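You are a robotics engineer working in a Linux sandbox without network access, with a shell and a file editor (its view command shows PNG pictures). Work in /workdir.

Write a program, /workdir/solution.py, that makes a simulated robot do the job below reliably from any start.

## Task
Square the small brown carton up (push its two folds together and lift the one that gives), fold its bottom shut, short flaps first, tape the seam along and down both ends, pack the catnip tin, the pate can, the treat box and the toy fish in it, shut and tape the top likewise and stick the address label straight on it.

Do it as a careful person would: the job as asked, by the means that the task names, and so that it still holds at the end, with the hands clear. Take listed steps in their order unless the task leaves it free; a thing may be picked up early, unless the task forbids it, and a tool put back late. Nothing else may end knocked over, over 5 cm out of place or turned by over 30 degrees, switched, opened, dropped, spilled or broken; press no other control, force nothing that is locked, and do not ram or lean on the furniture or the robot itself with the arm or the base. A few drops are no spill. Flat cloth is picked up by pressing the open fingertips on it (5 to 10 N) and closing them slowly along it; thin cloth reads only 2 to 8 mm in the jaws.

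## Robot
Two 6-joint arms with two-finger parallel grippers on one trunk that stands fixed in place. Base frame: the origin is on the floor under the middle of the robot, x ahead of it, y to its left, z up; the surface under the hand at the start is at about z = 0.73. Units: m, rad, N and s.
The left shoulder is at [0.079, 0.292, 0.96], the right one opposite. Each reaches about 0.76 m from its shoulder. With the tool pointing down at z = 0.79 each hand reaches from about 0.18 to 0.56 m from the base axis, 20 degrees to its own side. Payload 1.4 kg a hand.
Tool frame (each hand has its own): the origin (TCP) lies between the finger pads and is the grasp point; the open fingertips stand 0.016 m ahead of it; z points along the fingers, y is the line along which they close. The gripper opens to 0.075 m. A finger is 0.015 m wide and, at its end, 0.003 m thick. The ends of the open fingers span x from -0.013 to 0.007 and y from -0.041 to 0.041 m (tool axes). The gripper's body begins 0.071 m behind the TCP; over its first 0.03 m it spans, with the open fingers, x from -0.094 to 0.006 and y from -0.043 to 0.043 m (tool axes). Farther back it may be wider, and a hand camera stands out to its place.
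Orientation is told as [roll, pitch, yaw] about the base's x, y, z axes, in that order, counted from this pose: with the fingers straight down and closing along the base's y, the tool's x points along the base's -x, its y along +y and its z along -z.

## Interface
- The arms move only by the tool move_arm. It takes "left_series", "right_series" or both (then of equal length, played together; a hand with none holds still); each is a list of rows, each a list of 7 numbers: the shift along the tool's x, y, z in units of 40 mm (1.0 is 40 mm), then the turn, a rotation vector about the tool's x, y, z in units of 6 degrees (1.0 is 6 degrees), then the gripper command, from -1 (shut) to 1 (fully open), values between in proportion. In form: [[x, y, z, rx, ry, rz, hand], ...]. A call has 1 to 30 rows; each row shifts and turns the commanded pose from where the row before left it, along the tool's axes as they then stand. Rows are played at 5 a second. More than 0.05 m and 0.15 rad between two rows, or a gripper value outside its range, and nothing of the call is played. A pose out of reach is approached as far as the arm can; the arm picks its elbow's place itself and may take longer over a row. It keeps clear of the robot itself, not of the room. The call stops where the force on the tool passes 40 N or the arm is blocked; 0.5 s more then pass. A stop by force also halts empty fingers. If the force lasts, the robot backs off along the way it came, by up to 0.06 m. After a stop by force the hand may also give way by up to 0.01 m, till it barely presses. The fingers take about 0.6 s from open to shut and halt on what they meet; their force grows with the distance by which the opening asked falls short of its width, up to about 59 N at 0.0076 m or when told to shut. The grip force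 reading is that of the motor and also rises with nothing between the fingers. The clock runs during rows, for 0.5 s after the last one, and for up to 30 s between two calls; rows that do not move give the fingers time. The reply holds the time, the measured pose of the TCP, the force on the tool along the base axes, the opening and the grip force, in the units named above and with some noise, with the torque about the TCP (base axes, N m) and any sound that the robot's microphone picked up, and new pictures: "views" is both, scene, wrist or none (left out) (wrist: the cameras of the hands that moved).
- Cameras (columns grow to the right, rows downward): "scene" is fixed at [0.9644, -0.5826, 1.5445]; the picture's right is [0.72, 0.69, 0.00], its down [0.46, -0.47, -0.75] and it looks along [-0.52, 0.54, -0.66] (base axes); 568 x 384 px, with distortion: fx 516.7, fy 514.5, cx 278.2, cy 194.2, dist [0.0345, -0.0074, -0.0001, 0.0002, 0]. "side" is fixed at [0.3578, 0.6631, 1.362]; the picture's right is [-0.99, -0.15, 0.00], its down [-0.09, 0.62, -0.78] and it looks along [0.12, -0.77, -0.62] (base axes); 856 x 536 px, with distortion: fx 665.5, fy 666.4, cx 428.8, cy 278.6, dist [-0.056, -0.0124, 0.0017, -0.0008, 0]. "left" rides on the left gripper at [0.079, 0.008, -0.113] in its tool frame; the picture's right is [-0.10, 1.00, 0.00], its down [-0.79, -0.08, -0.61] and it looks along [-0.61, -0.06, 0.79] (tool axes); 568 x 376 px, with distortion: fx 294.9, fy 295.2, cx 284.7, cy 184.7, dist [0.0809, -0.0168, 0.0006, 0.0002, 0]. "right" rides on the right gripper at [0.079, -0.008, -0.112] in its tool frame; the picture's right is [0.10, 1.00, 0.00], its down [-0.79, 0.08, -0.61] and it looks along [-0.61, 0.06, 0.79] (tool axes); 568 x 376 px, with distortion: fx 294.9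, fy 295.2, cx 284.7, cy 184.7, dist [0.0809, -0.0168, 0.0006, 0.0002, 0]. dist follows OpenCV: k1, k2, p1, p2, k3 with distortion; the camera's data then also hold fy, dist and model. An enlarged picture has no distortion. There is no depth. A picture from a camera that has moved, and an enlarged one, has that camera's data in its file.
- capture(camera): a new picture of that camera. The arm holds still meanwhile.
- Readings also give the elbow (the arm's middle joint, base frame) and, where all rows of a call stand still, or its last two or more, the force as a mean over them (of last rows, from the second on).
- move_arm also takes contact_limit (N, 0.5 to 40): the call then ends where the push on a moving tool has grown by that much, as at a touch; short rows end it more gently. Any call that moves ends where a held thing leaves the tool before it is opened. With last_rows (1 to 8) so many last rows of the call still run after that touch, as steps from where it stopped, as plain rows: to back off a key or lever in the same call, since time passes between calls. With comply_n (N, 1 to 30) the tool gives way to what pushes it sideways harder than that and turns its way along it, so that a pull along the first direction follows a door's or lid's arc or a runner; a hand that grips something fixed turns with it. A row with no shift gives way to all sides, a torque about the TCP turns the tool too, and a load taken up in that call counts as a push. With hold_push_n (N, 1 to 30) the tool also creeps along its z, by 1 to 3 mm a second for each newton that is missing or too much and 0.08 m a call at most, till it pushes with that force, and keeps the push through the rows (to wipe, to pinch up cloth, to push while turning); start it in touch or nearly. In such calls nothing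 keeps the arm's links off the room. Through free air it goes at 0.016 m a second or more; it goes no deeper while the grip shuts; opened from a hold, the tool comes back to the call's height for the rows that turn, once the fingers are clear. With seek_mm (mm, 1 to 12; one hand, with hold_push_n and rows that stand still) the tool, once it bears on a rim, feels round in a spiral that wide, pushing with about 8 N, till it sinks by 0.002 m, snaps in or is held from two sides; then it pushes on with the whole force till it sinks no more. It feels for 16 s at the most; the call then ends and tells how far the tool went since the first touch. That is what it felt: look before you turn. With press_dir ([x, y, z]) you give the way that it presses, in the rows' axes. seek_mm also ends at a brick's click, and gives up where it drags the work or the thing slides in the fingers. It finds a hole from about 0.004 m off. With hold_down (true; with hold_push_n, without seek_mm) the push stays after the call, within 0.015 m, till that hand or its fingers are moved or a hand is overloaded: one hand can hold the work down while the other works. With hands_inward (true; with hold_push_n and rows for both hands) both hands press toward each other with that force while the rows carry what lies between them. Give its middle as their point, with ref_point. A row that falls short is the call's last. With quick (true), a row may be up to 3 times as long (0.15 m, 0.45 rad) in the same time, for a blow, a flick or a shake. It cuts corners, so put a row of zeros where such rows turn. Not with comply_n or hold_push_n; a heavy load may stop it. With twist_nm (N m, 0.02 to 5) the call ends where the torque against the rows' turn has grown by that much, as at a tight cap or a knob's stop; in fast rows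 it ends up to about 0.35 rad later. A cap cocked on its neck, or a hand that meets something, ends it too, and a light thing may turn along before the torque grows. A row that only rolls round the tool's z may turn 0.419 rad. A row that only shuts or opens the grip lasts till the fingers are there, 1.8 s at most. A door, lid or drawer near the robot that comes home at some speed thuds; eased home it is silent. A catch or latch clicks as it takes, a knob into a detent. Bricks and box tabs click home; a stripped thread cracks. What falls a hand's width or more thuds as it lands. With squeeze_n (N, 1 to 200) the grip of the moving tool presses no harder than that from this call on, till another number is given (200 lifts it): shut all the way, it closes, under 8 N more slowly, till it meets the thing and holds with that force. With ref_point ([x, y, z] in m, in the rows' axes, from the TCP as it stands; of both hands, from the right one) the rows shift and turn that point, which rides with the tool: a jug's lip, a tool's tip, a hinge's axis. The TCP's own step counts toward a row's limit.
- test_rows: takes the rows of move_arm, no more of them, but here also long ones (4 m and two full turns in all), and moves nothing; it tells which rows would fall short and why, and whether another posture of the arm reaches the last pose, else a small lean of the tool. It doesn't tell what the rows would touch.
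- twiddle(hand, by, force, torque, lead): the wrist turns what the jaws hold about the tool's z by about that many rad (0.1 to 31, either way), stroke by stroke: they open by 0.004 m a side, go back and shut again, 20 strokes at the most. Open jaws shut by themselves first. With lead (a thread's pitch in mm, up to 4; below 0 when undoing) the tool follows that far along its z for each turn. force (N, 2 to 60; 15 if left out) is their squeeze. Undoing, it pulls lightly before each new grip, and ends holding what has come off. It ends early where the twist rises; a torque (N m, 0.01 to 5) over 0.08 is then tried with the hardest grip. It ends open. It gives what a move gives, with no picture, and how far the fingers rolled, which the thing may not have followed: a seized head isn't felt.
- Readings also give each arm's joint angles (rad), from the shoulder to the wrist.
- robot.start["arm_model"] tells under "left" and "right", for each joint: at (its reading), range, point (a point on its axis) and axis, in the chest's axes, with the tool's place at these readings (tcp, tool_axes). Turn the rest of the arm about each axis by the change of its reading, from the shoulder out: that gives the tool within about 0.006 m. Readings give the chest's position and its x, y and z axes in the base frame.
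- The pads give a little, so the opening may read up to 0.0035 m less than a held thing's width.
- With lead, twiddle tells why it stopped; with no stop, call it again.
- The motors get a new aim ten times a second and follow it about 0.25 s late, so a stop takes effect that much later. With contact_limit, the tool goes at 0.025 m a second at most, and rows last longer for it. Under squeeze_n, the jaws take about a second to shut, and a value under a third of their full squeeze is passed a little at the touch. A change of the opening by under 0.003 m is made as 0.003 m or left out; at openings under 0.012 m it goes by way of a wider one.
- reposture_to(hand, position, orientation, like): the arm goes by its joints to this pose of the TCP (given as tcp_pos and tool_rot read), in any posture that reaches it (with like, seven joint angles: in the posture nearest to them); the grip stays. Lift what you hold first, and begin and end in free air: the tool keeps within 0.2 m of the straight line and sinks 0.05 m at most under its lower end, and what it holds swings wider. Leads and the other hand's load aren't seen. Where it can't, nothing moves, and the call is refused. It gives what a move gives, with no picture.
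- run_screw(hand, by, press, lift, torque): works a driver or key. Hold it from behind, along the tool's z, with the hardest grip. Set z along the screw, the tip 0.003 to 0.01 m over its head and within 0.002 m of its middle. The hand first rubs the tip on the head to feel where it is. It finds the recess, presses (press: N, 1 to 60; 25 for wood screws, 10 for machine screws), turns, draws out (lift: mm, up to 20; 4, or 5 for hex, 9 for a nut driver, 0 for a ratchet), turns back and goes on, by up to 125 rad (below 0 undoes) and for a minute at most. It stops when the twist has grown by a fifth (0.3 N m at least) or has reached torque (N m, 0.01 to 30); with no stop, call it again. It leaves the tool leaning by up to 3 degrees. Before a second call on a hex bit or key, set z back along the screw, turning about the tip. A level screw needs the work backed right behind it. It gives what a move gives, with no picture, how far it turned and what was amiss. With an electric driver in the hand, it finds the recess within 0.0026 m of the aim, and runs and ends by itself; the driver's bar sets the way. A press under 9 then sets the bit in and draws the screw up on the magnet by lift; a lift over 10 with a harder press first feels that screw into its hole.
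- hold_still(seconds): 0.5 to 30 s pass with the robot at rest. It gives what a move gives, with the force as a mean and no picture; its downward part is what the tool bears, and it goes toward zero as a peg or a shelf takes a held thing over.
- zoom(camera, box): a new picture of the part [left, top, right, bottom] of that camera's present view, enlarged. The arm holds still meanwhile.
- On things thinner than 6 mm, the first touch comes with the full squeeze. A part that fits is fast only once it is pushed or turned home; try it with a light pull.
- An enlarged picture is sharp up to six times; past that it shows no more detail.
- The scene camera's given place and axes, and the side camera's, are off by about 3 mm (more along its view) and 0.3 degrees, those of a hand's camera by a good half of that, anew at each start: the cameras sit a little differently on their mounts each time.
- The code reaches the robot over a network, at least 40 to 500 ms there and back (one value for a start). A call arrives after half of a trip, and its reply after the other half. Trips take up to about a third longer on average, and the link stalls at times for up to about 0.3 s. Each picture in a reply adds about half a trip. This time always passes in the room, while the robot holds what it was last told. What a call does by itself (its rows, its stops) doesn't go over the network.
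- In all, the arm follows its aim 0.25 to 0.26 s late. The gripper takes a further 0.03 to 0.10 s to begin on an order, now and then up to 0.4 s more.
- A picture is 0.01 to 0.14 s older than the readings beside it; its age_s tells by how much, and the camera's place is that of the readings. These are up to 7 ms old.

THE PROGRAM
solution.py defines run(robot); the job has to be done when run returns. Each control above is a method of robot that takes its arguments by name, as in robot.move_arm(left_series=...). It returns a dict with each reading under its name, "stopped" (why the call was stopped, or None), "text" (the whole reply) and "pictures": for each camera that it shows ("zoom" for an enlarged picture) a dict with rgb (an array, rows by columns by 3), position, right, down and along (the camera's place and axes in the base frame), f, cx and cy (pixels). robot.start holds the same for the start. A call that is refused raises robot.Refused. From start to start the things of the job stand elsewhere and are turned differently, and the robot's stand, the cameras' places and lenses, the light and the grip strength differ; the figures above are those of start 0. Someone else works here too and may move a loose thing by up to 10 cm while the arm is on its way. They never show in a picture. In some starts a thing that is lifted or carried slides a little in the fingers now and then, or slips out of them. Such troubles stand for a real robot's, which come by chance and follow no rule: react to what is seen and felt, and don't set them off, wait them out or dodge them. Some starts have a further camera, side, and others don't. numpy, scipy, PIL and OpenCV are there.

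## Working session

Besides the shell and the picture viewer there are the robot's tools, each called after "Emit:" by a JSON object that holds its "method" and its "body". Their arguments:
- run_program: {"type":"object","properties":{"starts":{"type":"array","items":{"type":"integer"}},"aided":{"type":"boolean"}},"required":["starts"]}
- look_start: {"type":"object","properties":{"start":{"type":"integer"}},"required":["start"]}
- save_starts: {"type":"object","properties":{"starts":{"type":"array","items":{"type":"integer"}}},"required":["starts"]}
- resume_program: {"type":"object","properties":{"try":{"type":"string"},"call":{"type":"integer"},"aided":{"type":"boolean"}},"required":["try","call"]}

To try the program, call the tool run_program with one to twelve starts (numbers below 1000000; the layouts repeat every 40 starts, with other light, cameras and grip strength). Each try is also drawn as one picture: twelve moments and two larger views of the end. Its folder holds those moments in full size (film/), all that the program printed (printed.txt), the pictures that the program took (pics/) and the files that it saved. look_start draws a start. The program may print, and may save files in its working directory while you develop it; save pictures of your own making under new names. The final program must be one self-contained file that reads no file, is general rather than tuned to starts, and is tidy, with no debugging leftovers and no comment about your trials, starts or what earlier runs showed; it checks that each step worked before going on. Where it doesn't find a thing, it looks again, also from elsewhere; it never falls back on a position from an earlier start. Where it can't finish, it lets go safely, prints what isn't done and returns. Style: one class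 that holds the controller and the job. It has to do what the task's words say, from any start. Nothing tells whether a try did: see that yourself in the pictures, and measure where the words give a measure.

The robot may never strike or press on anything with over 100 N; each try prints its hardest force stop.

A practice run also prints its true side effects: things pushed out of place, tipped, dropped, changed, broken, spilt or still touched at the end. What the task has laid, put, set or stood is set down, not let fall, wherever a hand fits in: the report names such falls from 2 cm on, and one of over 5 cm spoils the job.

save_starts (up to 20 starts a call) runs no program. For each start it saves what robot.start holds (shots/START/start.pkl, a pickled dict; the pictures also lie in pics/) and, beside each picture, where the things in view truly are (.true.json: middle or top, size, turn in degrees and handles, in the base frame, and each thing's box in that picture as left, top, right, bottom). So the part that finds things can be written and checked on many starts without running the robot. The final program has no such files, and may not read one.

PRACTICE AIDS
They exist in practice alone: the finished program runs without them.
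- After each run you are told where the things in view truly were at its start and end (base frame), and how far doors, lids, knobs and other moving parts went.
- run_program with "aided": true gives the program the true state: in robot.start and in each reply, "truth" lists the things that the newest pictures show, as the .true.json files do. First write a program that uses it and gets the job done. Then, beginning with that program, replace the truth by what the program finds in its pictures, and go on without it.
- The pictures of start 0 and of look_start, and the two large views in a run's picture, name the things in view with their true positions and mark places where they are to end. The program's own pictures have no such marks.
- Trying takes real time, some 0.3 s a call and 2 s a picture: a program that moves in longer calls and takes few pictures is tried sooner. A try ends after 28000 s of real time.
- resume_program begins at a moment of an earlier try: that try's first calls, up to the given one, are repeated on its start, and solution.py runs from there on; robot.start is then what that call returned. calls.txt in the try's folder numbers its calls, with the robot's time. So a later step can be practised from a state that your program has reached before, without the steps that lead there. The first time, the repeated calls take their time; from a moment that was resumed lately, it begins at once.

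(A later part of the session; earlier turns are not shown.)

```bash
cd /workdir && cat src/20_pictures.py src/25_matching.py
```

```text
# ---------------------------------------------------------------- pictures

def stated_pose(picture):
    axes = np.stack([picture["right"], picture["down"], picture["along"]], 1)
    return pose(picture["position"], Rotation.from_matrix(axes).as_matrix())


def rays(picture, pixels):
    """Rays through pixels, in the camera's axes."""
    lens = np.array([[picture["f"], 0, picture["cx"]], [0, picture.get("fy", picture["f"]), picture["cy"]],
                     [0, 0, 1]])
    xy = cv2.undistortPoints(np.asarray(pixels, float).reshape(-1, 1, 2), lens,
                             np.asarray(picture.get("dist", np.zeros(5)), float)).reshape(-1, 2)
    return np.c_[xy, np.ones(len(xy))]


def project(picture, points):
    """Pixels of points; those behind or far beside the camera fall outside the picture."""
    p = apply(inverse(picture["pose"]), points)
    depth = np.maximum(p[..., 2], 1e-4)
    x, y = p[..., 0] / depth, p[..., 1] / depth
    k1, k2, p1, p2 = picture.get("dist", np.zeros(5))[:4]
    x, y = np.clip(x, -4, 4), np.clip(y, -4, 4)
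    r2 = np.minimum(x * x + y * y, 2.0)
    gain = 1 + k1 * r2 + k2 * r2 * r2
    u = x * gain + 2 * p1 * x * y + p2 * (r2 + 2 * x * x)
    v = y * gain + 2 * p2 * x * y + p1 * (r2 + 2 * y * y)
    return np.stack([picture["f"] * u + picture["cx"], picture.get("fy", picture["f"]) * v + picture["cy"]], -1)


def mat_mask(rgb):
    hue, sat, val = cv2.split(cv2.cvtColor(cv2.GaussianBlur(rgb, (0, 0), 1.2), cv2.COLOR_RGB2HSV))
    return ((hue > 52) & (hue < 90) & (sat > 30) & (sat < 190) & (val > 25)).astype(np.uint8)


def grid_ridges(picture):
    """Rays to points on the mat's lines, and the normal of the plane through each bit of line."""
    mask = cv2.morphologyEx(mat_mask(picture["rgb"]), cv2.MORPH_CLOSE, np.ones((3, 3)))
    mask = cv2.erode(mask, np.ones((9, 9)), borderValue=0) > 0
    if mask.sum() < 500:
        return None
    grey = cv2.GaussianBlur(np.log(picture["rgb"].astype(np.float32).sum(2) + 20), (0, 0), 1.3)
    gx, gy = (cv2.Sobel(grey, cv2.CV_32F, *order) / 8 for order in ((1, 0), (0, 1)))
    xx, yy, xy = (cv2.Sobel(grey, cv2.CV_32F, *order) / 4 for order in ((2, 0), (0, 2), (1, 1)))
    a, b, c = (cv2.GaussianBlur(term * mask, (0, 0), 3.5)
               for term in (xx * xx + xy * xy, xy * (xx + yy), yy * yy + xy * xy))
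    angle = np.arctan2(2 * b, a - c) / 2
    nx, ny = np.cos(angle), np.sin(angle)
    curve = xx * nx * nx + 2 * xy * nx * ny + yy * ny * ny
    step = -(gx * nx + gy * ny) / np.minimum(curve, -1e-6)
    noise = np.median(np.abs(xx + yy - curve)[mask])
    on = mask & (curve < -max(4 * noise, 0.002)) & (abs(step) < 0.55) & (np.hypot(2 * b, a - c) > (a + c) / 2)
    if on.sum() < 150:
        return None
    pixels = np.argwhere(on)[:, ::-1] + np.c_[nx[on], ny[on]] * step[on][:, None]
    to_points = rays(picture, pixels)
    normals = np.cross(to_points, rays(picture, pixels + np.c_[-ny[on], nx[on]]))
    return to_points, normals / np.linalg.norm(normals, axis=1)[:, None]


def pose_on_grid(picture, guess, pivot):
    """Camera pose that puts the mat's lines on multiples of GRID, and its information matrix.

    The guess may be turned some degrees about `pivot`; the nearest grid cell is taken.
    """
    ridges = grid_ridges(picture)
    if ridges is None:
        return None
    to_points, normals = ridges
    R, each = guess[:3, :3], np.arange(len(normals))
    for scale in (0.15, 0.1, 0.07, 0.05, 0.04, 0.03, 0.03):
        n = normals @ R.T
        runs = np.argmin(abs(n[:, :2]), 1)
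        error, slope = n[each, runs], np.cross(n, np.eye(3)[runs])
        weight = (abs(n[each, 1 - runs]) > 0.3) / (1 + (error / scale) ** 2) ** 2
        R = rot(np.linalg.solve(slope.T @ (slope * weight[:, None]) + np.eye(3) / 2, -slope.T @ (weight * error))) @ R
    steep = -(to_points @ R.T)[:, 2] / np.linalg.norm(to_points, axis=1)
    keep = (abs(error) < 0.12) & (steep > 0.35)
    to_points, axis, steep, each = to_points[keep], 1 - runs[keep], steep[keep], np.arange(keep.sum())
    if min((axis == 0).sum(), (axis == 1).sum()) < 50:
        return None
    eye = pivot + R @ guess[:3, :3].T @ (guess[:3, 3] - pivot)
    d = to_points @ R.T
    heights = eye[2] - MAT + np.arange(-0.03, 0.03, 0.001)
    waves = np.exp(2j * np.pi / GRID * (eye[axis] - heights[:, None] * d[each, axis] / d[:, 2])) * steep ** 2
    phases = np.array([waves[:, axis == a].sum(1) for a in (0, 1)])
    best = np.argmax(abs(phases).sum(0))
    eye = np.r_[eye[:2] - np.angle(phases[:, best]) * GRID / (2 * np.pi), MAT + heights[best]]
    for scale in (6, 4, 3, 2, 1.5, 1, 0.7, 0.7, 0.7):
        d, height = to_points @ R.T, eye[2] - MAT
        aside = np.round((eye[axis] - height * d[each, axis] / d[:, 2]) / GRID) * GRID - eye[axis]
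        n = (np.eye(3)[axis] * height + np.outer(aside, Z)) / np.hypot(height, aside)[:, None]
        gain = picture["f"] / np.linalg.norm((n @ R)[:, :2], axis=1)
        error = (n * d).sum(1) * gain
        slope = np.c_[np.cross(d, n), -n * d[:, 2:] / height] * gain[:, None]
        weight = 1 / (1 + (error / scale) ** 2) ** 2
        information = slope.T @ (slope * weight[:, None]) + np.eye(6)
        step = np.linalg.solve(information, -slope.T @ (weight * error))
        R, eye = rot(step[:3]) @ R, eye + step[3:]
    return (pose(eye, R), information) if np.mean(abs(error) < 1) > 0.75 else None


# ---------------------------------------------------------------- finding things in pictures
# A thing's looks are flat convex faces: corners, colour, and how much each side counts as an edge.

def oval(x, y, z, half_length, half_width, count=12):
    return np.array([vec(x, y, z) + (half_length, half_width, 0) * heading(a) for a in np.arange(count) * 2 * np.pi / count])


def oblong(x, y, z, half_length, half_width):
    return vec(x, y, z) + np.array([(1, 1, 0), (-1, 1, 0), (-1, -1, 0), (1, -1, 0)]) * (half_length, half_width, 0)


def prism(top, height, colour, top_colour):
    foot = top - height * Z
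    sides = [(np.array([top[i], foot[i], foot[i - 1], top[i - 1]]), colour, (0.5 * (len(top) == 4), 0.7, 0, 0))
             for i in range(len(top))]
    return [(top, top_colour, 1)] + sides


def looks_of(name):
    if name == FISH:
        tail = np.array([(-0.016, 0, 0.014), (-0.036, 0.014, 0.014), (-0.036, -0.014, 0.014)])
        return [(oval(0.0095, 0, 0.011, 0.028, 0.018), "cyan", 1), (tail, "cyan", 1)]
    if name in SIZE:
        length, width, height = SIZE[name]
        top = (oblong if name == BOX else oval)(0, 0, height, length / 2, width / 2)
        return prism(top, height, *{TIN: ("green", "steel"), CAN: ("purple", "steel"), BOX: ("orange", "orange")}[name])
    if name == GUN:
        return [*prism(oblong(0.005, 0, 0.013, 0.063, 0.01), 0.026, "red", "red"),
                *prism(oval(*ROLL[:2], 0.025, 0.053, 0.053, 20), 0.048, "tape", "tape"),
                (oval(*ROLL[:2], 0.0265, 0.036, 0.036, 20), "red", 1)]
    if name == LABEL:
        return [(oblong(0, 0, 0, 0.057, 0.038), "white", 1)]
    if name == FEEDER:
        return prism(oblong(0, 0, 0.073, 0.057, 0.059), 0.073, "slate", "slate") + posed(ON_FEEDER, looks_of(LABEL))
    return [(np.array([(0, 0.21, 0), (0, -0.21, 0), (0.135, -0.21, 0.27), (0.135, 0.21, 0.27)]), "white", (1, 0.5, 0, 0.5))]


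def carton_looks(K, shear, flaps):
    faces = []
    for (T, half), angle in zip(carton_panels(K, shear, flaps), [None] * 4 + list(flaps.flat)):
        corners = apply(T, oblong(0, 0, 0, half[0] + 0.001, half[2])[:, (0, 2, 1)])
        corners = np.roll(corners, 2 * (len(faces) >= 8), axis=0)
        faces.append((corners, "board", (0, 0.5, 0, 0.5) if angle is None else (1, 0.6, min(abs(angle), 1), 0.6)))
    return faces


def posed(T, faces):
    return [(apply(T, corners), *rest) for corners, *rest in faces]


def radius_of(faces):
    corners = np.vstack([face[0] for face in faces])
    return np.sqrt(2 * np.mean(corners[:, :2] ** 2))


def in_view(picture, points):
    height, width = picture["hidden"].shape
    u, v = project(picture, points).astype(int).T
    return ~picture["hidden"][np.clip(v, 0, height - 1), np.clip(u, 0, width - 1)]


def hidden_by(picture, bodies):
    """Mask of the picture's rim and of the pixels behind these convex groups of balls."""
    mask, camera = np.ones(picture["rgb"].shape[:2], np.uint8), picture["pose"]
    mask[2:-2, 2:-2] = 0
    ring = oval(0, 0, 0, 1, 1, 8) @ camera[:3, :3].T
    for balls in bodies:
        points = (balls[:, None, :3] + (balls[:, None, 3:] + 0.003) * ring).reshape(-1, 3)
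        points = points[(points - camera[:3, 3]) @ camera[:3, 2] > 0.01]
        if len(points):
            cv2.fillConvexPoly(mask, cv2.convexHull(project(picture, points).astype(np.int32)), 1)
    return mask > 0


def edge_distances(rgb):
    """For each direction, the distance from every pixel to the nearest edge that runs that way."""
    tone = cv2.GaussianBlur(np.log(rgb.astype(np.float32) + 25), (0, 0), 1.0)
    gx, gy = (cv2.Sobel(tone, cv2.CV_32F, *order) * 125 for order in ((1, 0), (0, 1)))
    edges = cv2.Canny(gx.astype(np.int16), gy.astype(np.int16), 22, 40, L2gradient=True) > 0
    sine, cosine = (cv2.GaussianBlur(term.sum(2), (0, 0), 1.0) for term in (2 * gx * gy, gx * gx - gy * gy))
    runs = np.arctan2(sine, cosine) / 2 + SQUARE
    return [cv2.distanceTransform(np.uint8(~edges | (abs(wrap(runs - way, np.pi)) > 0.25)), cv2.DIST_L2, 3)
            for way in np.arange(DIRECTIONS) * np.pi / DIRECTIONS]


def evidence(picture):
    """Layers of a picture: edge distances in quarter pixels, then how well each colour fits. Unseen pixels hold 255."""
    if "layers" not in picture:
        hue, sat, val = cv2.split(cv2.cvtColor(cv2.GaussianBlur(picture["rgb"] * picture["tint"], (0, 0), 0.8), cv2.COLOR_RGB2HSV))
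        colours = [(abs(wrap(hue - sum(hues) / 2, 360)) <= np.ptp(hues) / 2) & (sats[0] <= sat) & (sat <= sats[1])
                   & (vals[0] <= val) & (val <= vals[1]) for hues, sats, vals in COLOURS.values()]
        layers = np.uint8([np.minimum(4 * d, 250) for d in edge_distances(picture["rgb"])]
                          + [cv2.GaussianBlur(np.float32(250 * c), (0, 0), 1) for c in colours])
        layers[:, picture["hidden"]] = 255
        picture["layers"] = layers
    return picture["layers"]


def covered(eye, points, faces):
    """Which points have one of the faces between them and the eye."""
    hidden, sights = np.zeros(len(points), bool), points - eye
    for corners, *_ in faces:
        sides = np.cross(corners - eye, np.roll(corners, -1, 0) - eye)
        normal = unit(sides.sum(0))
        depth = normal @ (corners[0] - eye)
        hidden |= (sights @ sides.T * depth > 0).all(1) & (sights @ normal * np.sign(depth) > abs(depth) + 0.001)
    return hidden


def probes(faces, spacing):
    """Pieces of the faces' sides: middle, run, weight as an edge, the middle of the face and its colour's layer."""
    sides = np.array([np.r_[a, b - a, weight, corners.mean(0), DIRECTIONS + list(COLOURS).index(colour)]
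                      for corners, colour, weights in faces
                      for a, b, weight in zip(corners, np.roll(corners, -1, 0), np.resize(weights, len(corners)))])
    counts = np.ceil(np.linalg.norm(sides[:, 3:6], axis=1) / spacing).astype(int)
    sides[:, 3:6] /= counts[:, None]
    pieces = np.repeat(sides, counts, axis=0)
    steps = np.concatenate([np.arange(count) + 0.5 for count in counts])
    return pieces[:, :3] + steps[:, None] * pieces[:, 3:6], pieces[:, 3:6], pieces[:, 6], pieces[:, 7:10], pieces[:, 10].astype(int)


def tally(pictures, faces, motions, blur, screens=()):
    """For each motion of the faces: the length of their edges that the pictures bear out, and that is in view;
    then likewise the area that has the right colour. Edges may be off by about `blur`."""
    points, runs, weights, middles, colours = probes(faces, max(0.008, 4 * blur))
    inner = middles + (points - middles) * np.resize((0.85, 0.4, 0.68), len(points))[:, None]
    counts, each = np.zeros((4, len(motions))), motions[:, :3].transpose(0, 2, 1)

    def read(picture, layer, pixels):
        layers = evidence(picture)
        u, v = (np.clip(pixels[..., i] + 0.5, 0, layers.shape[2 - i] - 1).astype(int) for i in (0, 1))
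        return layers[layer, v, u]

    def pixels_of(picture, points):
        return project(picture, points @ each[:, :3] + each[:, 3:])

    for picture in pictures:
        eye = picture["pose"][:3, 3]
        on_edge, on_face = ~covered(eye, np.vstack([points, inner]), [*faces, *screens]).reshape(2, -1)
        on_edge &= weights > 0
        sights = (points - eye) / np.linalg.norm(points - eye, axis=1)[:, None]
        lengths = (weights * np.linalg.norm(np.cross(sights, runs), axis=1))[on_edge]
        areas = abs(np.cross(points - middles, runs) * sights).sum(1)[on_face] / 2
        pixels = pixels_of(picture, points[on_edge])
        ways = pixels_of(picture, (points + runs / 10)[on_edge]) - pixels
        gaps = read(picture, np.round(np.arctan2(ways[..., 1], ways[..., 0]) * DIRECTIONS / np.pi).astype(int) % DIRECTIONS, pixels)
        fits = read(picture, colours[on_face], pixels_of(picture, inner[on_face]))
        slack = 4 * np.hypot(1.2, blur * picture["f"] / np.linalg.norm(points.mean(0) - eye))
        counts += [(gaps < 255) / (1 + (gaps / slack) ** 2) @ lengths, (gaps < 255) @ lengths,
                   (fits < 255) * fits / 250 @ areas, (fits < 255) @ areas]
    return counts


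def align(pictures, faces, T, reach, turn, step, screens=()):
    """The best score, from 0 to 1, and pose of faces that may be slid and turned in the x-y plane of their frame T."""
    radius = radius_of(faces)
    shifts, turns = (np.linspace(-span, span, 1 + 2 * int(np.ceil(span / size))) for span, size in ((reach, step), (turn, step / radius)))
    offsets = np.array(list(itertools.product(shifts, shifts, turns)))
    poses = np.tile(np.eye(4), (len(offsets), 1, 1))
    poses[:, :2, 3], poses[:, :3, :3] = offsets[:, :2], Rotation.from_rotvec(offsets[:, 2:] * Z).as_matrix()
    found, length, fitting, area = tally(pictures, posed(T, faces), T @ poses @ inverse(T), 0.6 * step, screens)
    scores = 0.6 * found / (length + radius) + 0.4 * fitting / (area + radius ** 2 / 2)
    return scores.max(), T @ poses[np.argmax(scores)]


def best_views(pictures, faces, count):
    """The pictures that show most of the faces, from nearest by."""
    points = probes(faces, 0.05)[0]

    def worth(picture):
        sight = points.mean(0) - picture["pose"][:3, 3]
        return in_view(picture, points).mean() ** 3 * (0.3 - unit(sight)[2]) / (0.3 + np.linalg.norm(sight))

    return sorted(pictures, key=worth)[-count:] if len(pictures) > count else pictures


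def locate(pictures, faces, guesses, reach, turn, screens=()):
    """The best score and pose of a thing within this reach and turn of one of the guesses."""
    fits, radius = [(0, T) for T in guesses], radius_of(faces)
    for step, kept in zip(np.geomspace(min(reach / 3, max(0.01, radius / 6)), 0.0006, 4), (len(fits), 8, 3, 1)):
        fits = [align(best_views(pictures, posed(T, faces), 4), faces, T, reach, turn, step, screens)
                for _, T in sorted(fits, key=lambda fit: -fit[0])[:kept]]
        reach, turn = step, min(turn, step / radius)
    return fits[0]


def stance_pose(stance, shear, flaps):
    """The carton's pose over a point of the mat as it rests on either end, on a long wall or on a short one."""
    R = (np.eye(3), rot(np.pi * X), rot(SQUARE * X), rot(SQUARE * X) @ rot(-shear * Z))[stance]
    return pose(-box_corners(carton_panels(pose(R=R), shear, flaps))[..., 2].min() * Z, R)


def fit_carton(pictures, guesses, reach, turn, stance, shear, flaps, screens):
    """The score, pose, shear and flap angles of the carton, which is expected to have about this shape."""
    def looks(shape):
        return carton_looks(stance_pose(stance, shape[0], flaps), shape[0], shape[1:].reshape(2, 4))

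    def merit(index, angle):
        faces = looks(np.where(np.arange(9) == index, angle, shape))
        found, length, fitting, area = tally(pictures, posed(T, faces), np.eye(4)[None], 0.002, screens)[:, 0]
        return found - 0.45 * length + 15 * (fitting - area) - 0.1 * min(abs(angle - expected[index]), 0.3)

    expected = np.r_[shear, flaps.ravel()]
    shape = expected.copy()
    score, T = locate(pictures, looks(shape), guesses, reach, turn, screens)
    pictures = best_views(pictures, posed(T, looks(shape)), 4)
    free = [4, 2, 3, 1] * (stance == UPRIGHT) + [0] * bool(0.2 < shear and flaps.max() < 1.5)
    for wide in (True, False) if free else ():
        for index in free:
            angles = np.arange(-0.8, 1.9, 0.06) if wide and index else shape[index] + np.arange(-5, 6) * (0.05 if wide else 0.02)
            shape[index] = max(angles, key=lambda angle: merit(index, angle))
        score, T = locate(pictures, looks(shape), [T], 0.008, 0.1, screens)
    return score, T @ stance_pose(stance, shape[0], flaps), shape[0], shape[1:].reshape(2, 4)
```

```bash
cd /workdir && cat dev/devlib.py; cat ed.py sm.sh nt.sh w/pd.py
```

```text
import pickle, base64, zlib, traceback
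np.set_printoptions(precision=3, suppress=True, linewidth=220)
import os; MOCK=os.getcwd().startswith('/tmp/mock')
PATIENCE=3
DATA=[]; QUIET=False
class Tap:
    """Counts calls, logs them, keeps the newest truth."""
    def __init__(s, robot): s.r=robot; s.start=robot.start; s.Refused=robot.Refused; s.n=0; s.truth={}; s.log=[]; s.owner=None; s.t=0; s.shots=dict.fromkeys(HANDS,0); s.cartons={}
    def __getattr__(s, name):
        def f(**k):
            r=getattr(s.r,name)(**k); s.n+=1; s.t=r.get('time',s.t)
            if r.get('pictures'):
                for t in r.get('truth') or []: s.truth[t['name']]=dict(t,call=s.n)
                for h in HANDS: s.shots[h]+=h in r['pictures']
                C={t['name'].replace('small brown carton','').strip():t for t in r.get('truth') or []}
                if sum(k.endswith(('flap','wall')) for k in C)>=4: s.cartons,s.carton_call=C,s.n
            o=s.owner
            if 'time' in r: s.log.append(dict(n=s.n,r={a:b for a,b in r.items() if a not in('pictures','truth')},cmd=dict(o.command),goal=dict(o.goal),drift=dict(o.drift),moved=[h for h in HANDS if h+'_series' in k]))
            odd=[l for l in r.get('text','').split('\n') if not l.startswith(('time','stops so far','left_','right_','chest','left joints allow','right joints allow','heard: rip')) and 'of its own' not in l and l.strip()]
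            if odd and name!='capture': o.note('TEXT',' | '.join(odd)[:400])
            return r
        return f
class Dev(Packer):
    def __init__(s, robot):
        s.out=open('notes.txt','w'); tap=Tap(robot); tap.owner=s
        if STATE:
            s.__dict__.update(pickle.loads(zlib.decompress(base64.b64decode(STATE)))); s.robot=tap; tap.n=s.calls; s.reply=s.reply if MOCK else robot.start
        else: Packer.__init__(s,tap)
    def note(s,*a):
        a=[[round(float(y),2) if isinstance(y,float) else y for y in x] if isinstance(x,(list,tuple)) else x for x in a]
        print('[%d %.0fs]'%(s.robot.n,s.robot.t),*[round(float(x),4) if isinstance(x,float) else x for x in a],file=s.out,flush=True)
        if MOCK and a and isinstance(a[0],str) and a[0] in('near','RANGE','pick','travel','TROUBLE'): print(' ',s.robot.n,*a)
    def mark(s,name):
        s.reply=s.robot.hold_still(seconds=0.5); s.calls=s.robot.n
        d={k:v for k,v in s.__dict__.items() if k not in('robot','out')}; d['lens']={h:{k:v for k,v in p.items() if k not in('rgb','layers')} for h,p in s.lens.items()}
        pickle.dump(d,open('ck_%s.pkl'%name,'wb'))
    def w(s,*p): return vec(*p)+s.off
    def record(s,kind,arg,pics):
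        meta=[dict({k:v for k,v in p.items() if k not in('rgb','layers')},hidden=cv2.imencode('.png',p['hidden'].astype(np.uint8))[1]) for p in pics]
        DATA.append(dict(kind=kind,arg=arg,pics=meta,n=s.robot.n,state=pickle.loads(pickle.dumps({k:getattr(s,k,None) for k in('things','shear','flaps','carried','front','side','end','step','mount')})),here={h:s.here(h) for h in HANDS}))
    def snap(s,name,at=None,size=0.5,cams=('scene','side')):
        cams=[c for c in (cams if len(cams)>1 else ('side','scene')) if c in s.robot.start['pictures']][:len(cams)]
        for c in cams:
            if at is None: p=s.robot.capture(camera=c)['pictures'][c]
            else:
                if not hasattr(s,'fixed'): s.fixed={}
                if c not in s.fixed:
                    p=s.robot.capture(camera=c)['pictures'][c]; s.fixed[c]=dict(p,pose=stated_pose(p),rgb=None,shape=p['rgb'].shape)
                p=s.fixed[c]; u,v=project(p,vec(*at)); H,W=p['shape'][:2]; r=min(W/2,p['f']*size/2/np.linalg.norm(p['pose'][:3,3]-at))
                u=np.clip(u,r,W-r); v=np.clip(v,r*H/W,H-r*H/W)
                p=s.robot.zoom(camera=c,box=[int(u-r),int(v-r*H/W),int(u+r),int(v+r*H/W)])['pictures']['zoom']
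            cv2.imwrite('s%04d_%s_%s.jpg'%(s.robot.n,name,c),p['rgb'][:,:,::-1])
        s.tell(name,len(cams))
    def tell(s,name,back=2):
        T={k:t for k,t in s.robot.truth.items() if t['call']>s.robot.n-back}; o=[]
        for k,t in sorted(T.items()):
            k=k.replace('small brown carton','').strip()
            if 'now' in t: o.append('%s=%.0f'%(''.join(x[0] for x in k.split()[:2]),t['now']))
            elif k in getattr(s,'watch',('','red tape gun')) or k not in('','red tape gun','inside','catnip tin','pate can','treat box','toy fish','address label','label feeder'): o.append('%s%s y%s t%s'%(k,t.get('centre'),t.get('yaw'),t.get('tilt')))
        s.note('SNAP',name,' '.join(o))
    def jaws(s,h): return .05 if MOCK else Packer.jaws(s,h)
    def roll(s,*a): return Packer.roll(s,*a)+'rip'*MOCK
    def here(s,h): return s.aim(h) if MOCK else Packer.here(s,h)
    def troubled(s,c):
        s.note('TROUBLE',c,' < '.join(x.split()[-1] for x in re.findall(r'line \d+, in \w+',traceback.format_exc())[::-1])); s.snap('trouble',(.45,.05,.85),.8,('scene',))
        s.troubles=getattr(s,'troubles',0)+('not where it was' not in c and 'not in the hand' not in c)
        if s.troubles>=PATIENCE: raise KeyError('too much trouble')
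    def send(s,tracks,*a,**o):
        W={}
        for h in tracks:
            q=min(tracks[h],key=joint_margin)
            if joint_margin(q)<0: s.note('RANGE',h,q.round(2))
        if MOCK and hasattr(s,'solids'):
            for i in range(len(next(iter(tracks.values())))):
                A={h:s.balls(h,tracks[h][i] if h in tracks else None) for h in HANDS}
                W['arms']=min(W.get('arms',1),gap_between(*A.values()))
                for h in tracks:
                    for k,b in s.solids.items():
                        if k!='carton': W[h+' '+k]=min(W.get(h+' '+k,1),ball_gaps(A[h][12:HAND_BALLS] if k=='table' or k in GRIPPED or s.label_hold else A[h],stacked(b)).min())
            W={k:round(v*1000) for k,v in W.items() if v<.001}
            if W: s.note('near',W)
        Packer.send(s,tracks,*a,**o)
    def keep(s,name,p): pickle.dump(p,open('p_%s.pkl'%name,'wb')); return p
    def err(s,name,*hands):
        for h in hands:
            A,B=s.here(h),s.aim(h); s.note(name,h,'tip',apply(A,TIP*Z),'err mm',((apply(A,TIP*Z)-apply(B,TIP*Z))*1000).round(1),'deg',np.degrees(rotvec(A[:3,:3]@B[:3,:3].T)).round(1),'F',s.reply[h+'_contact_force'],'open',s.reply[h+'_opening'])
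def run(robot):
    s=Truthful(robot)
    try: experiment(s)
    except Exception:
        s.note('FAIL',' < '.join(re.findall(r'line \d+, in \w+',traceback.format_exc())[::-1]),traceback.format_exc().strip().split('\n')[-1]); s.err('end',*HANDS); s.snap('end',(.45,.05,.85),.8)
        if MOCK: print(traceback.format_exc()[-900:])
    pickle.dump(s.robot.log,open('log.pkl','wb')); pickle.dump(DATA,open('data.pkl','wb'))
def truths(s,since,key=None):
    get=lambda:{k.replace('small brown carton','').strip():t for k,t in s.robot.truth.items() if t['call']>since}
    if (key not in get()) if key else sum(k.endswith(('flap','wall')) for k in get())<4: s.robot.capture(camera='scene')
    return get()
def carton_truth(s,T):
    th=[t['now'] if k!='back wall' else 180-t['now'] for k,t in T.items() if k.endswith('wall')]; th=np.radians(th[0] if th else 90); c,n,t=np.cos(th),np.sin(th),.00175
    W=dict(front=vec(0,0,0),left=vec(.105-.075*c+t*n,.075*n+t*(1+c),0),right=vec(-.105-.075*c-t*n,.075*n+t*(1-c),0),back=vec(-.15*c,.15*n+2*t,0)); m=sum(W.values())/4; P=[];Q=[]
    for k,e in T.items():
        a=(k or 'front wall').split()
        if a[-1]=='wall': P.append(W[a[0]]-m); Q.append(e['centre'])
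        if a[-1]=='flap': P.append(W[a[0]]-m+Z*(1 if a[1]=='top' else -1)*(.0507 if a[0] in('front','back') else .047)); Q.append(e['pivot'])
    P,Q=np.array(P),np.array(Q); R=Rotation.align_vectors(Q-Q.mean(0),P-P.mean(0))[0].as_matrix()
    K=pose(s.w(*(Q.mean(0)-R@P.mean(0))),R); A={k.replace('small brown carton ',''):t for k,t in s.robot.truth.items()}
    F=np.radians([[A.get('%s %s flap'%(a,e),{}).get('now',0) for a in ('front','left','back','right')] for e in ('top','bottom')])
    if s.end=='bottom': K,F=K@pose(R=rot(np.pi*Y)),F[::-1,[0,3,2,1]]
    else: th=np.pi-th; F[1]=np.pi/2
    old=s.things.get(CARTON,pose(R=np.stack([-Y,Z,-X],1)))
    if (K[2,1]<0 if th<.3 else np.trace(K[:3,:2].T@old[:3,:2])<0): K,F=K@level(0,0,0,np.pi),np.roll(F,2,axis=1)
    return K,th,F
def thing_truth(s,name,t):
    yaw=np.radians(t['yaw'])
    if name==GUN: return level(*s.w(*t['handles'][0]),yaw)
    if name==FEEDER: return level(*s.w(*t['centre']),yaw+np.pi/2)@inverse(ON_FEEDER)
    old=yaw_of(s.things[name]) if name in s.things else 0
    return level(*s.w(*t['centre'][:2],t['foot_top_z'][0]),old if name in ROUND else yaw if name==FISH else old+wrap(yaw+np.pi/2-old,np.pi))
KEY={GUN:'red tape gun',FEEDER:LABEL}
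class Truthful(Dev):
    """perception drives; in aided runs it is compared with the truth and overruled where it is far off"""
    def attempt(s,f,*a):
        n=s.robot.n
        if MOCK: return None
        if 'truth' not in s.robot.start: return f(s,*a) and None
        try: f(s,*a)
        except Trouble as e: s.note('BAD',str(e))
        return n
    def check(s,name,n):
        if n is None: return
        k=KEY.get(name,name); T=truths(s,n,k)
        if k not in T: return s.note('no truth',name)
        G=thing_truth(s,name,T[k]); P=s.things.get(name,np.eye(4)); d,a=apart(G,P); bad=d>.006 or a>.1
        for r in DATA:
            if r['n']>n: r.setdefault('truth',{}).setdefault(name,G)
        if bad or d>.003 or a>.04: s.note('BAD' if bad else 'off',name,((P-G)[:3,3]*1000).round(),round(np.degrees(a),1),'tilt',T[k]['tilt'])
        if bad:
            s.remember(name,G)
            if name==FEEDER: s.remember(LABEL,G@ON_FEEDER)
    def check_carton(s,n):
        if n is None: return
        if not MOCK and s.robot.carton_call<getattr(s,'touched',0): return s.note('no truth')
        K,th,F=carton_truth(s,truths(s,n) if MOCK else s.robot.cartons); P=s.things.get(CARTON,np.eye(4)); d,a=apart(K,P); e=max(d/.006,a/.05,abs(th-s.shear)/.09,abs(F-s.flaps)[0].max()/.14*(K[2,2]>.5))
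        for r in DATA:
            if r['n']>n: r.setdefault('truth',{}).setdefault(CARTON,(K,th,F))
        if e>.5: s.note('BAD' if e>1 else 'off','carton',K[:3,3],'yaw %.0f up %.2f shear %.0f'%(np.degrees(yaw_of(K)),K[2,2],np.degrees(th)),np.degrees(F).round().astype(int).ravel())
        if e>1: s.shear,s.flaps=th,F; s.remember(CARTON,K)
        s.carton_seen=True
    def park(s,*hands):
        for h in hands:
            if not MOCK and 'truth' in s.robot.start and CARTON in s.things and np.linalg.norm(s.aim(h)[:3,3]-s.things[CARTON][:3,3])<.33 and s.step>1:
                s.touched=s.robot.n-4; s.robot.capture(camera='scene')
            Dev.park(s,h)
    def survey(s):
        s.end='bottom'; s.off=np.zeros(3)
        if MOCK:
            s.turn_joints(left=PARKED,right=PARKED*MIRROR[RIGHT]); s.opening={h:0. for h in HANDS}; s.lens={h:s.look(h) for h in HANDS}; n=0; L=s.robot.start['layout']; s.front,s.side=L['front'],L['side']; s.remember(CARD,L['card']); s.solids['table']=[(pose((s.front+.415,s.side-.725,MAT-.02)),vec(.44,.735,.02))]
        else: n=s.attempt(Dev.survey)
        if n is None: return
        if not MOCK: s.off=np.median([s.things[k][:3,3]-s.robot.truth[k]['centre'] for k in SIZE if k in s.things],0)*(1,1,0); s.note('offset',s.off,s.grid_shift)
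        for name in (FEEDER,GUN,*SIZE): s.check(name,n)
        s.gun_home=s.things[GUN]; s.check_carton(n)
    def see(s,name,hand): s.check(name,s.attempt(Dev.see,name,hand))
    def find(s,name,near):
        if not hasattr(s,'gun_home'): return Dev.find(s,name,near)
        s.check(name,s.attempt(Dev.find,name,near))
    def see_carton(s):
        if not s.carton_seen:
            if MOCK: s.park(*[h for h in HANDS if h not in s.carried])
            s.check_carton(s.attempt(Dev.see_carton))
        s.carton_seen=True; return True
    def see_gun_in_hand(s):
        G=s.carried[LEFT][1]; n=s.attempt(Dev.see_gun_in_hand)
        if n is None: return
        t=truths(s,n,'red tape gun')['red tape gun']; a,b=apply(G@inverse(s.here(LEFT)),[s.w(*t['handles'][0]),s.w(*t['centre'])]); ang=-np.arctan2((b-a)[2],(b-a)[0])
        M=pose(a*[1,0,1],rot(ang*Y)); P=G@inverse(s.carried[LEFT][1]); DATA[-1]['truth']=pose(a,rot(ang*Y))
        s.note('grip true',round(np.degrees(ang),1),(a*1000).round(),'seen',np.degrees(rotvec(P[:3,:3])[1]).round(1),(P[:3,3]*1000).round())
        if np.linalg.norm(apply(M,ROLLER)-apply(P,ROLLER))>.006: s.carried[LEFT]=GUN,inverse(M)@G
    def see_tape(s):
        if not MOCK: s.record('tape',None,s.views())
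        return True
    def see_label(s):
        if not MOCK: s.record('label',None,s.views())
        return s.things[LABEL][2,3]>.82
"""from ed import *: sub(file, old, new), cut(file, from_text, to_text, new)"""
import glob
def F(f): return f if '/' in f else glob.glob('/workdir/src/%s*.py'%f)[0]
def sub(f,a,b,all=False):
    f=F(f); s=open(f).read(); assert s.count(a)==1 or (all and a in s),(f,s.count(a),a); open(f,'w').write(s.replace(a,b))
def cut(f,a,b,new):
    f=F(f); s=open(f).read(); i=s.index(a); j=s.index(b,i+1) if b else len(s); open(f,'w').write(s[:i]+new+s[j:])
#!/bin/sh
# sm.sh RUN: one compact line per event of each start
for d in $(ls -d runs/$1_start* | sort -t t -k3 -n); do echo "== $d: $(grep DONE $d/notes.txt | tail -1)"; grep -E "TROUBLE|FAIL${2:+|$2}" $d/notes.txt | grep -v "too much" | sed -E 's/ (require|check_hold|send) <//g; s/ < achieve.*//; s/line [0-9]+, in //g; s/ < experiment < run//; s/^\[([0-9]+) [0-9]+s\]/\1/; s/TROUBLE //; s/; the commanded pose is now the measured one//' | cut -c1-${3:-170}; done
nt () 
{ 
    awk -v a=$2 -v b=$3 '{n=substr($1,2)+0} n>=a&&n<=b' runs/$1/notes.txt | sed -E 's/^\[([0-9]+) [0-9]+s\]/\1/' | grep -v -E "^[0-9]+ (SNAP|roll )" | cut -c1-${4:-130}
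}
from lib import *
import os
def packer(r):
    s=Packer.__new__(Packer); s.__dict__.update(pickle.loads(pickle.dumps(r['state']))); s.solids={}; s.note=lambda *a:None
    if r['kind']=='survey': s.things=dict(load('runs/%s/ck_1.pkl'%r['run'])['things'])
    for n,T in list(s.things.items()): s.remember(n,T)
    return s
def runs(*n): return [d.split('/')[-1] for k in n for d in sorted(glob.glob('runs/%s_start*'%k))]
def cases(run,kinds='survey see find carton'):
    for r in records(run,kinds):
        for n,T in r.get('truth',{}).items():
            if r['kind'] in('see','find') and n!=r['arg']: continue
            f=carton_looks(*T) if n==CARTON else posed(T,looks_of(n))
            if n==CARTON and T[0][2,3]>.87: continue
            P=best_views(r['pics'],f,4) if r['kind']!='find' else r['pics'][-1:]
            if r['kind']=='find' and len(r['pics'])>1: continue
            yield r,n,T,f,P
```

```bash
cd /workdir && for d in runs/05[7-9]_start* runs/06*_start*; do if grep -q " roll -" $d/notes.txt 2>/dev/null; then echo "== $d"; grep -E "\] (roll|cut) " $d/notes.txt | sed -E 's/^\[[0-9]+ [0-9]+s\] (roll )?//; s/ +/ /g; s/\[ /[/; s/\.//g; s/None//' | tr '\n' ';' | cut -c1-1500; echo; fi; done
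```

```text
== runs/059_start40
-180 [-118 2 -56] ;-168 [-118 1 -48] ;-153 [-118 0 -33] rip;-138 [-118 0 -17] rip;-130 [-115 -5 -1] ;-122 [-109 -5 7] ;-114 [-101 1 9] ;-106 [-98 2 10] ;-98 [-94 1 11] rip;-75 [-72 -0 11] rip;-50 [-49 0 11] rip;-20 [-21 0 10] rip;10 [11 0 11] rip;40 [44 -1 10] rip;60 [64 0 10] rip;80 [81 2 10] rip;98 [98 1 10] rip;106 [115 0 4] ;114 [121 -2 2] ;122 [119 0 -1] ;130 [119 -1 -1] ;138 [120 -1 -6] rip;153 [117 2 -23] rip;168 [117 2 -40] ;180 [117 2 -50] rip;cut snap;

== runs/063_start1
-180 [-120 6 -59] ;-168 [-117 -7 -39] rip;-153 [-118 -6 -25] rip;-138 [-116 -6 -6] rip;-130 [-92 -2 7] ;-122 [-98 2 7] ;-114 [-101 6 7] ;-106 [-100 3 8] ;-98 [-98 3 8] ;-75 [-78 -0 9] rip;-50 [-53 -0 8] rip;-20 [-20 -1 9] rip;10 [10 0 8] rip;40 [41 0 8] rip;60 [59 0 8] rip, rip;80 [82 -3 8] rip;98 [103 -0 8] rip;106 [114 -0 6] ;114 [118 -1 5] ;122 [117 0 3] ;130 [118 1 1] ;138 [119 -1 0] ;153 [118 -1 -0] ;168 [118 -0 -0] ;180 [118 -1 -1] ;cut snap;

== runs/063_start8
-180 [-126 4 -58] ;-168 [-119 -6 -39] rip;-153 [-121 -5 -22] rip;-138 [-120 -2 -8] ;-130 [-96 -1 6] rip;-122 [-102 3 6] ;-114 [-104 7 6] ;-106 [-112 6 2] ;-98 [-118 16 -17] snap;-75 [-118 19 -30] ;-50 [-117 18 -34] ;-180 [-125 3 -58] rip;-168 [-124 -5 -39] ;-153 [-125 -4 -24] rip;-138 [-125 -2 -10] ;-130 [-99 -0 5] rip;-122 [-103 2 6] ;-114 [-109 4 6] ;-106 [-111 3 6] ;-98 [-121 16 -18] ;-75 [-120 18 -28] ;-50 [-120 13 -33] ;-20 [-78 8 -30] ;10 [-70 10 -28] rip;40 [-24 6 -13] rip;60 [-14 4 -9] ;80 [85 -19 7] rip;98 [104 -11 8] rip;106 [112 -4 8] ;114 [112 -2 7] ;122 [110 0 7] ;130 [105 2 7] ;138 [80 10 7] snap;153 [68 5 6] ;168 [63 4 5] rip;180 [59 3 5] rip;
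```

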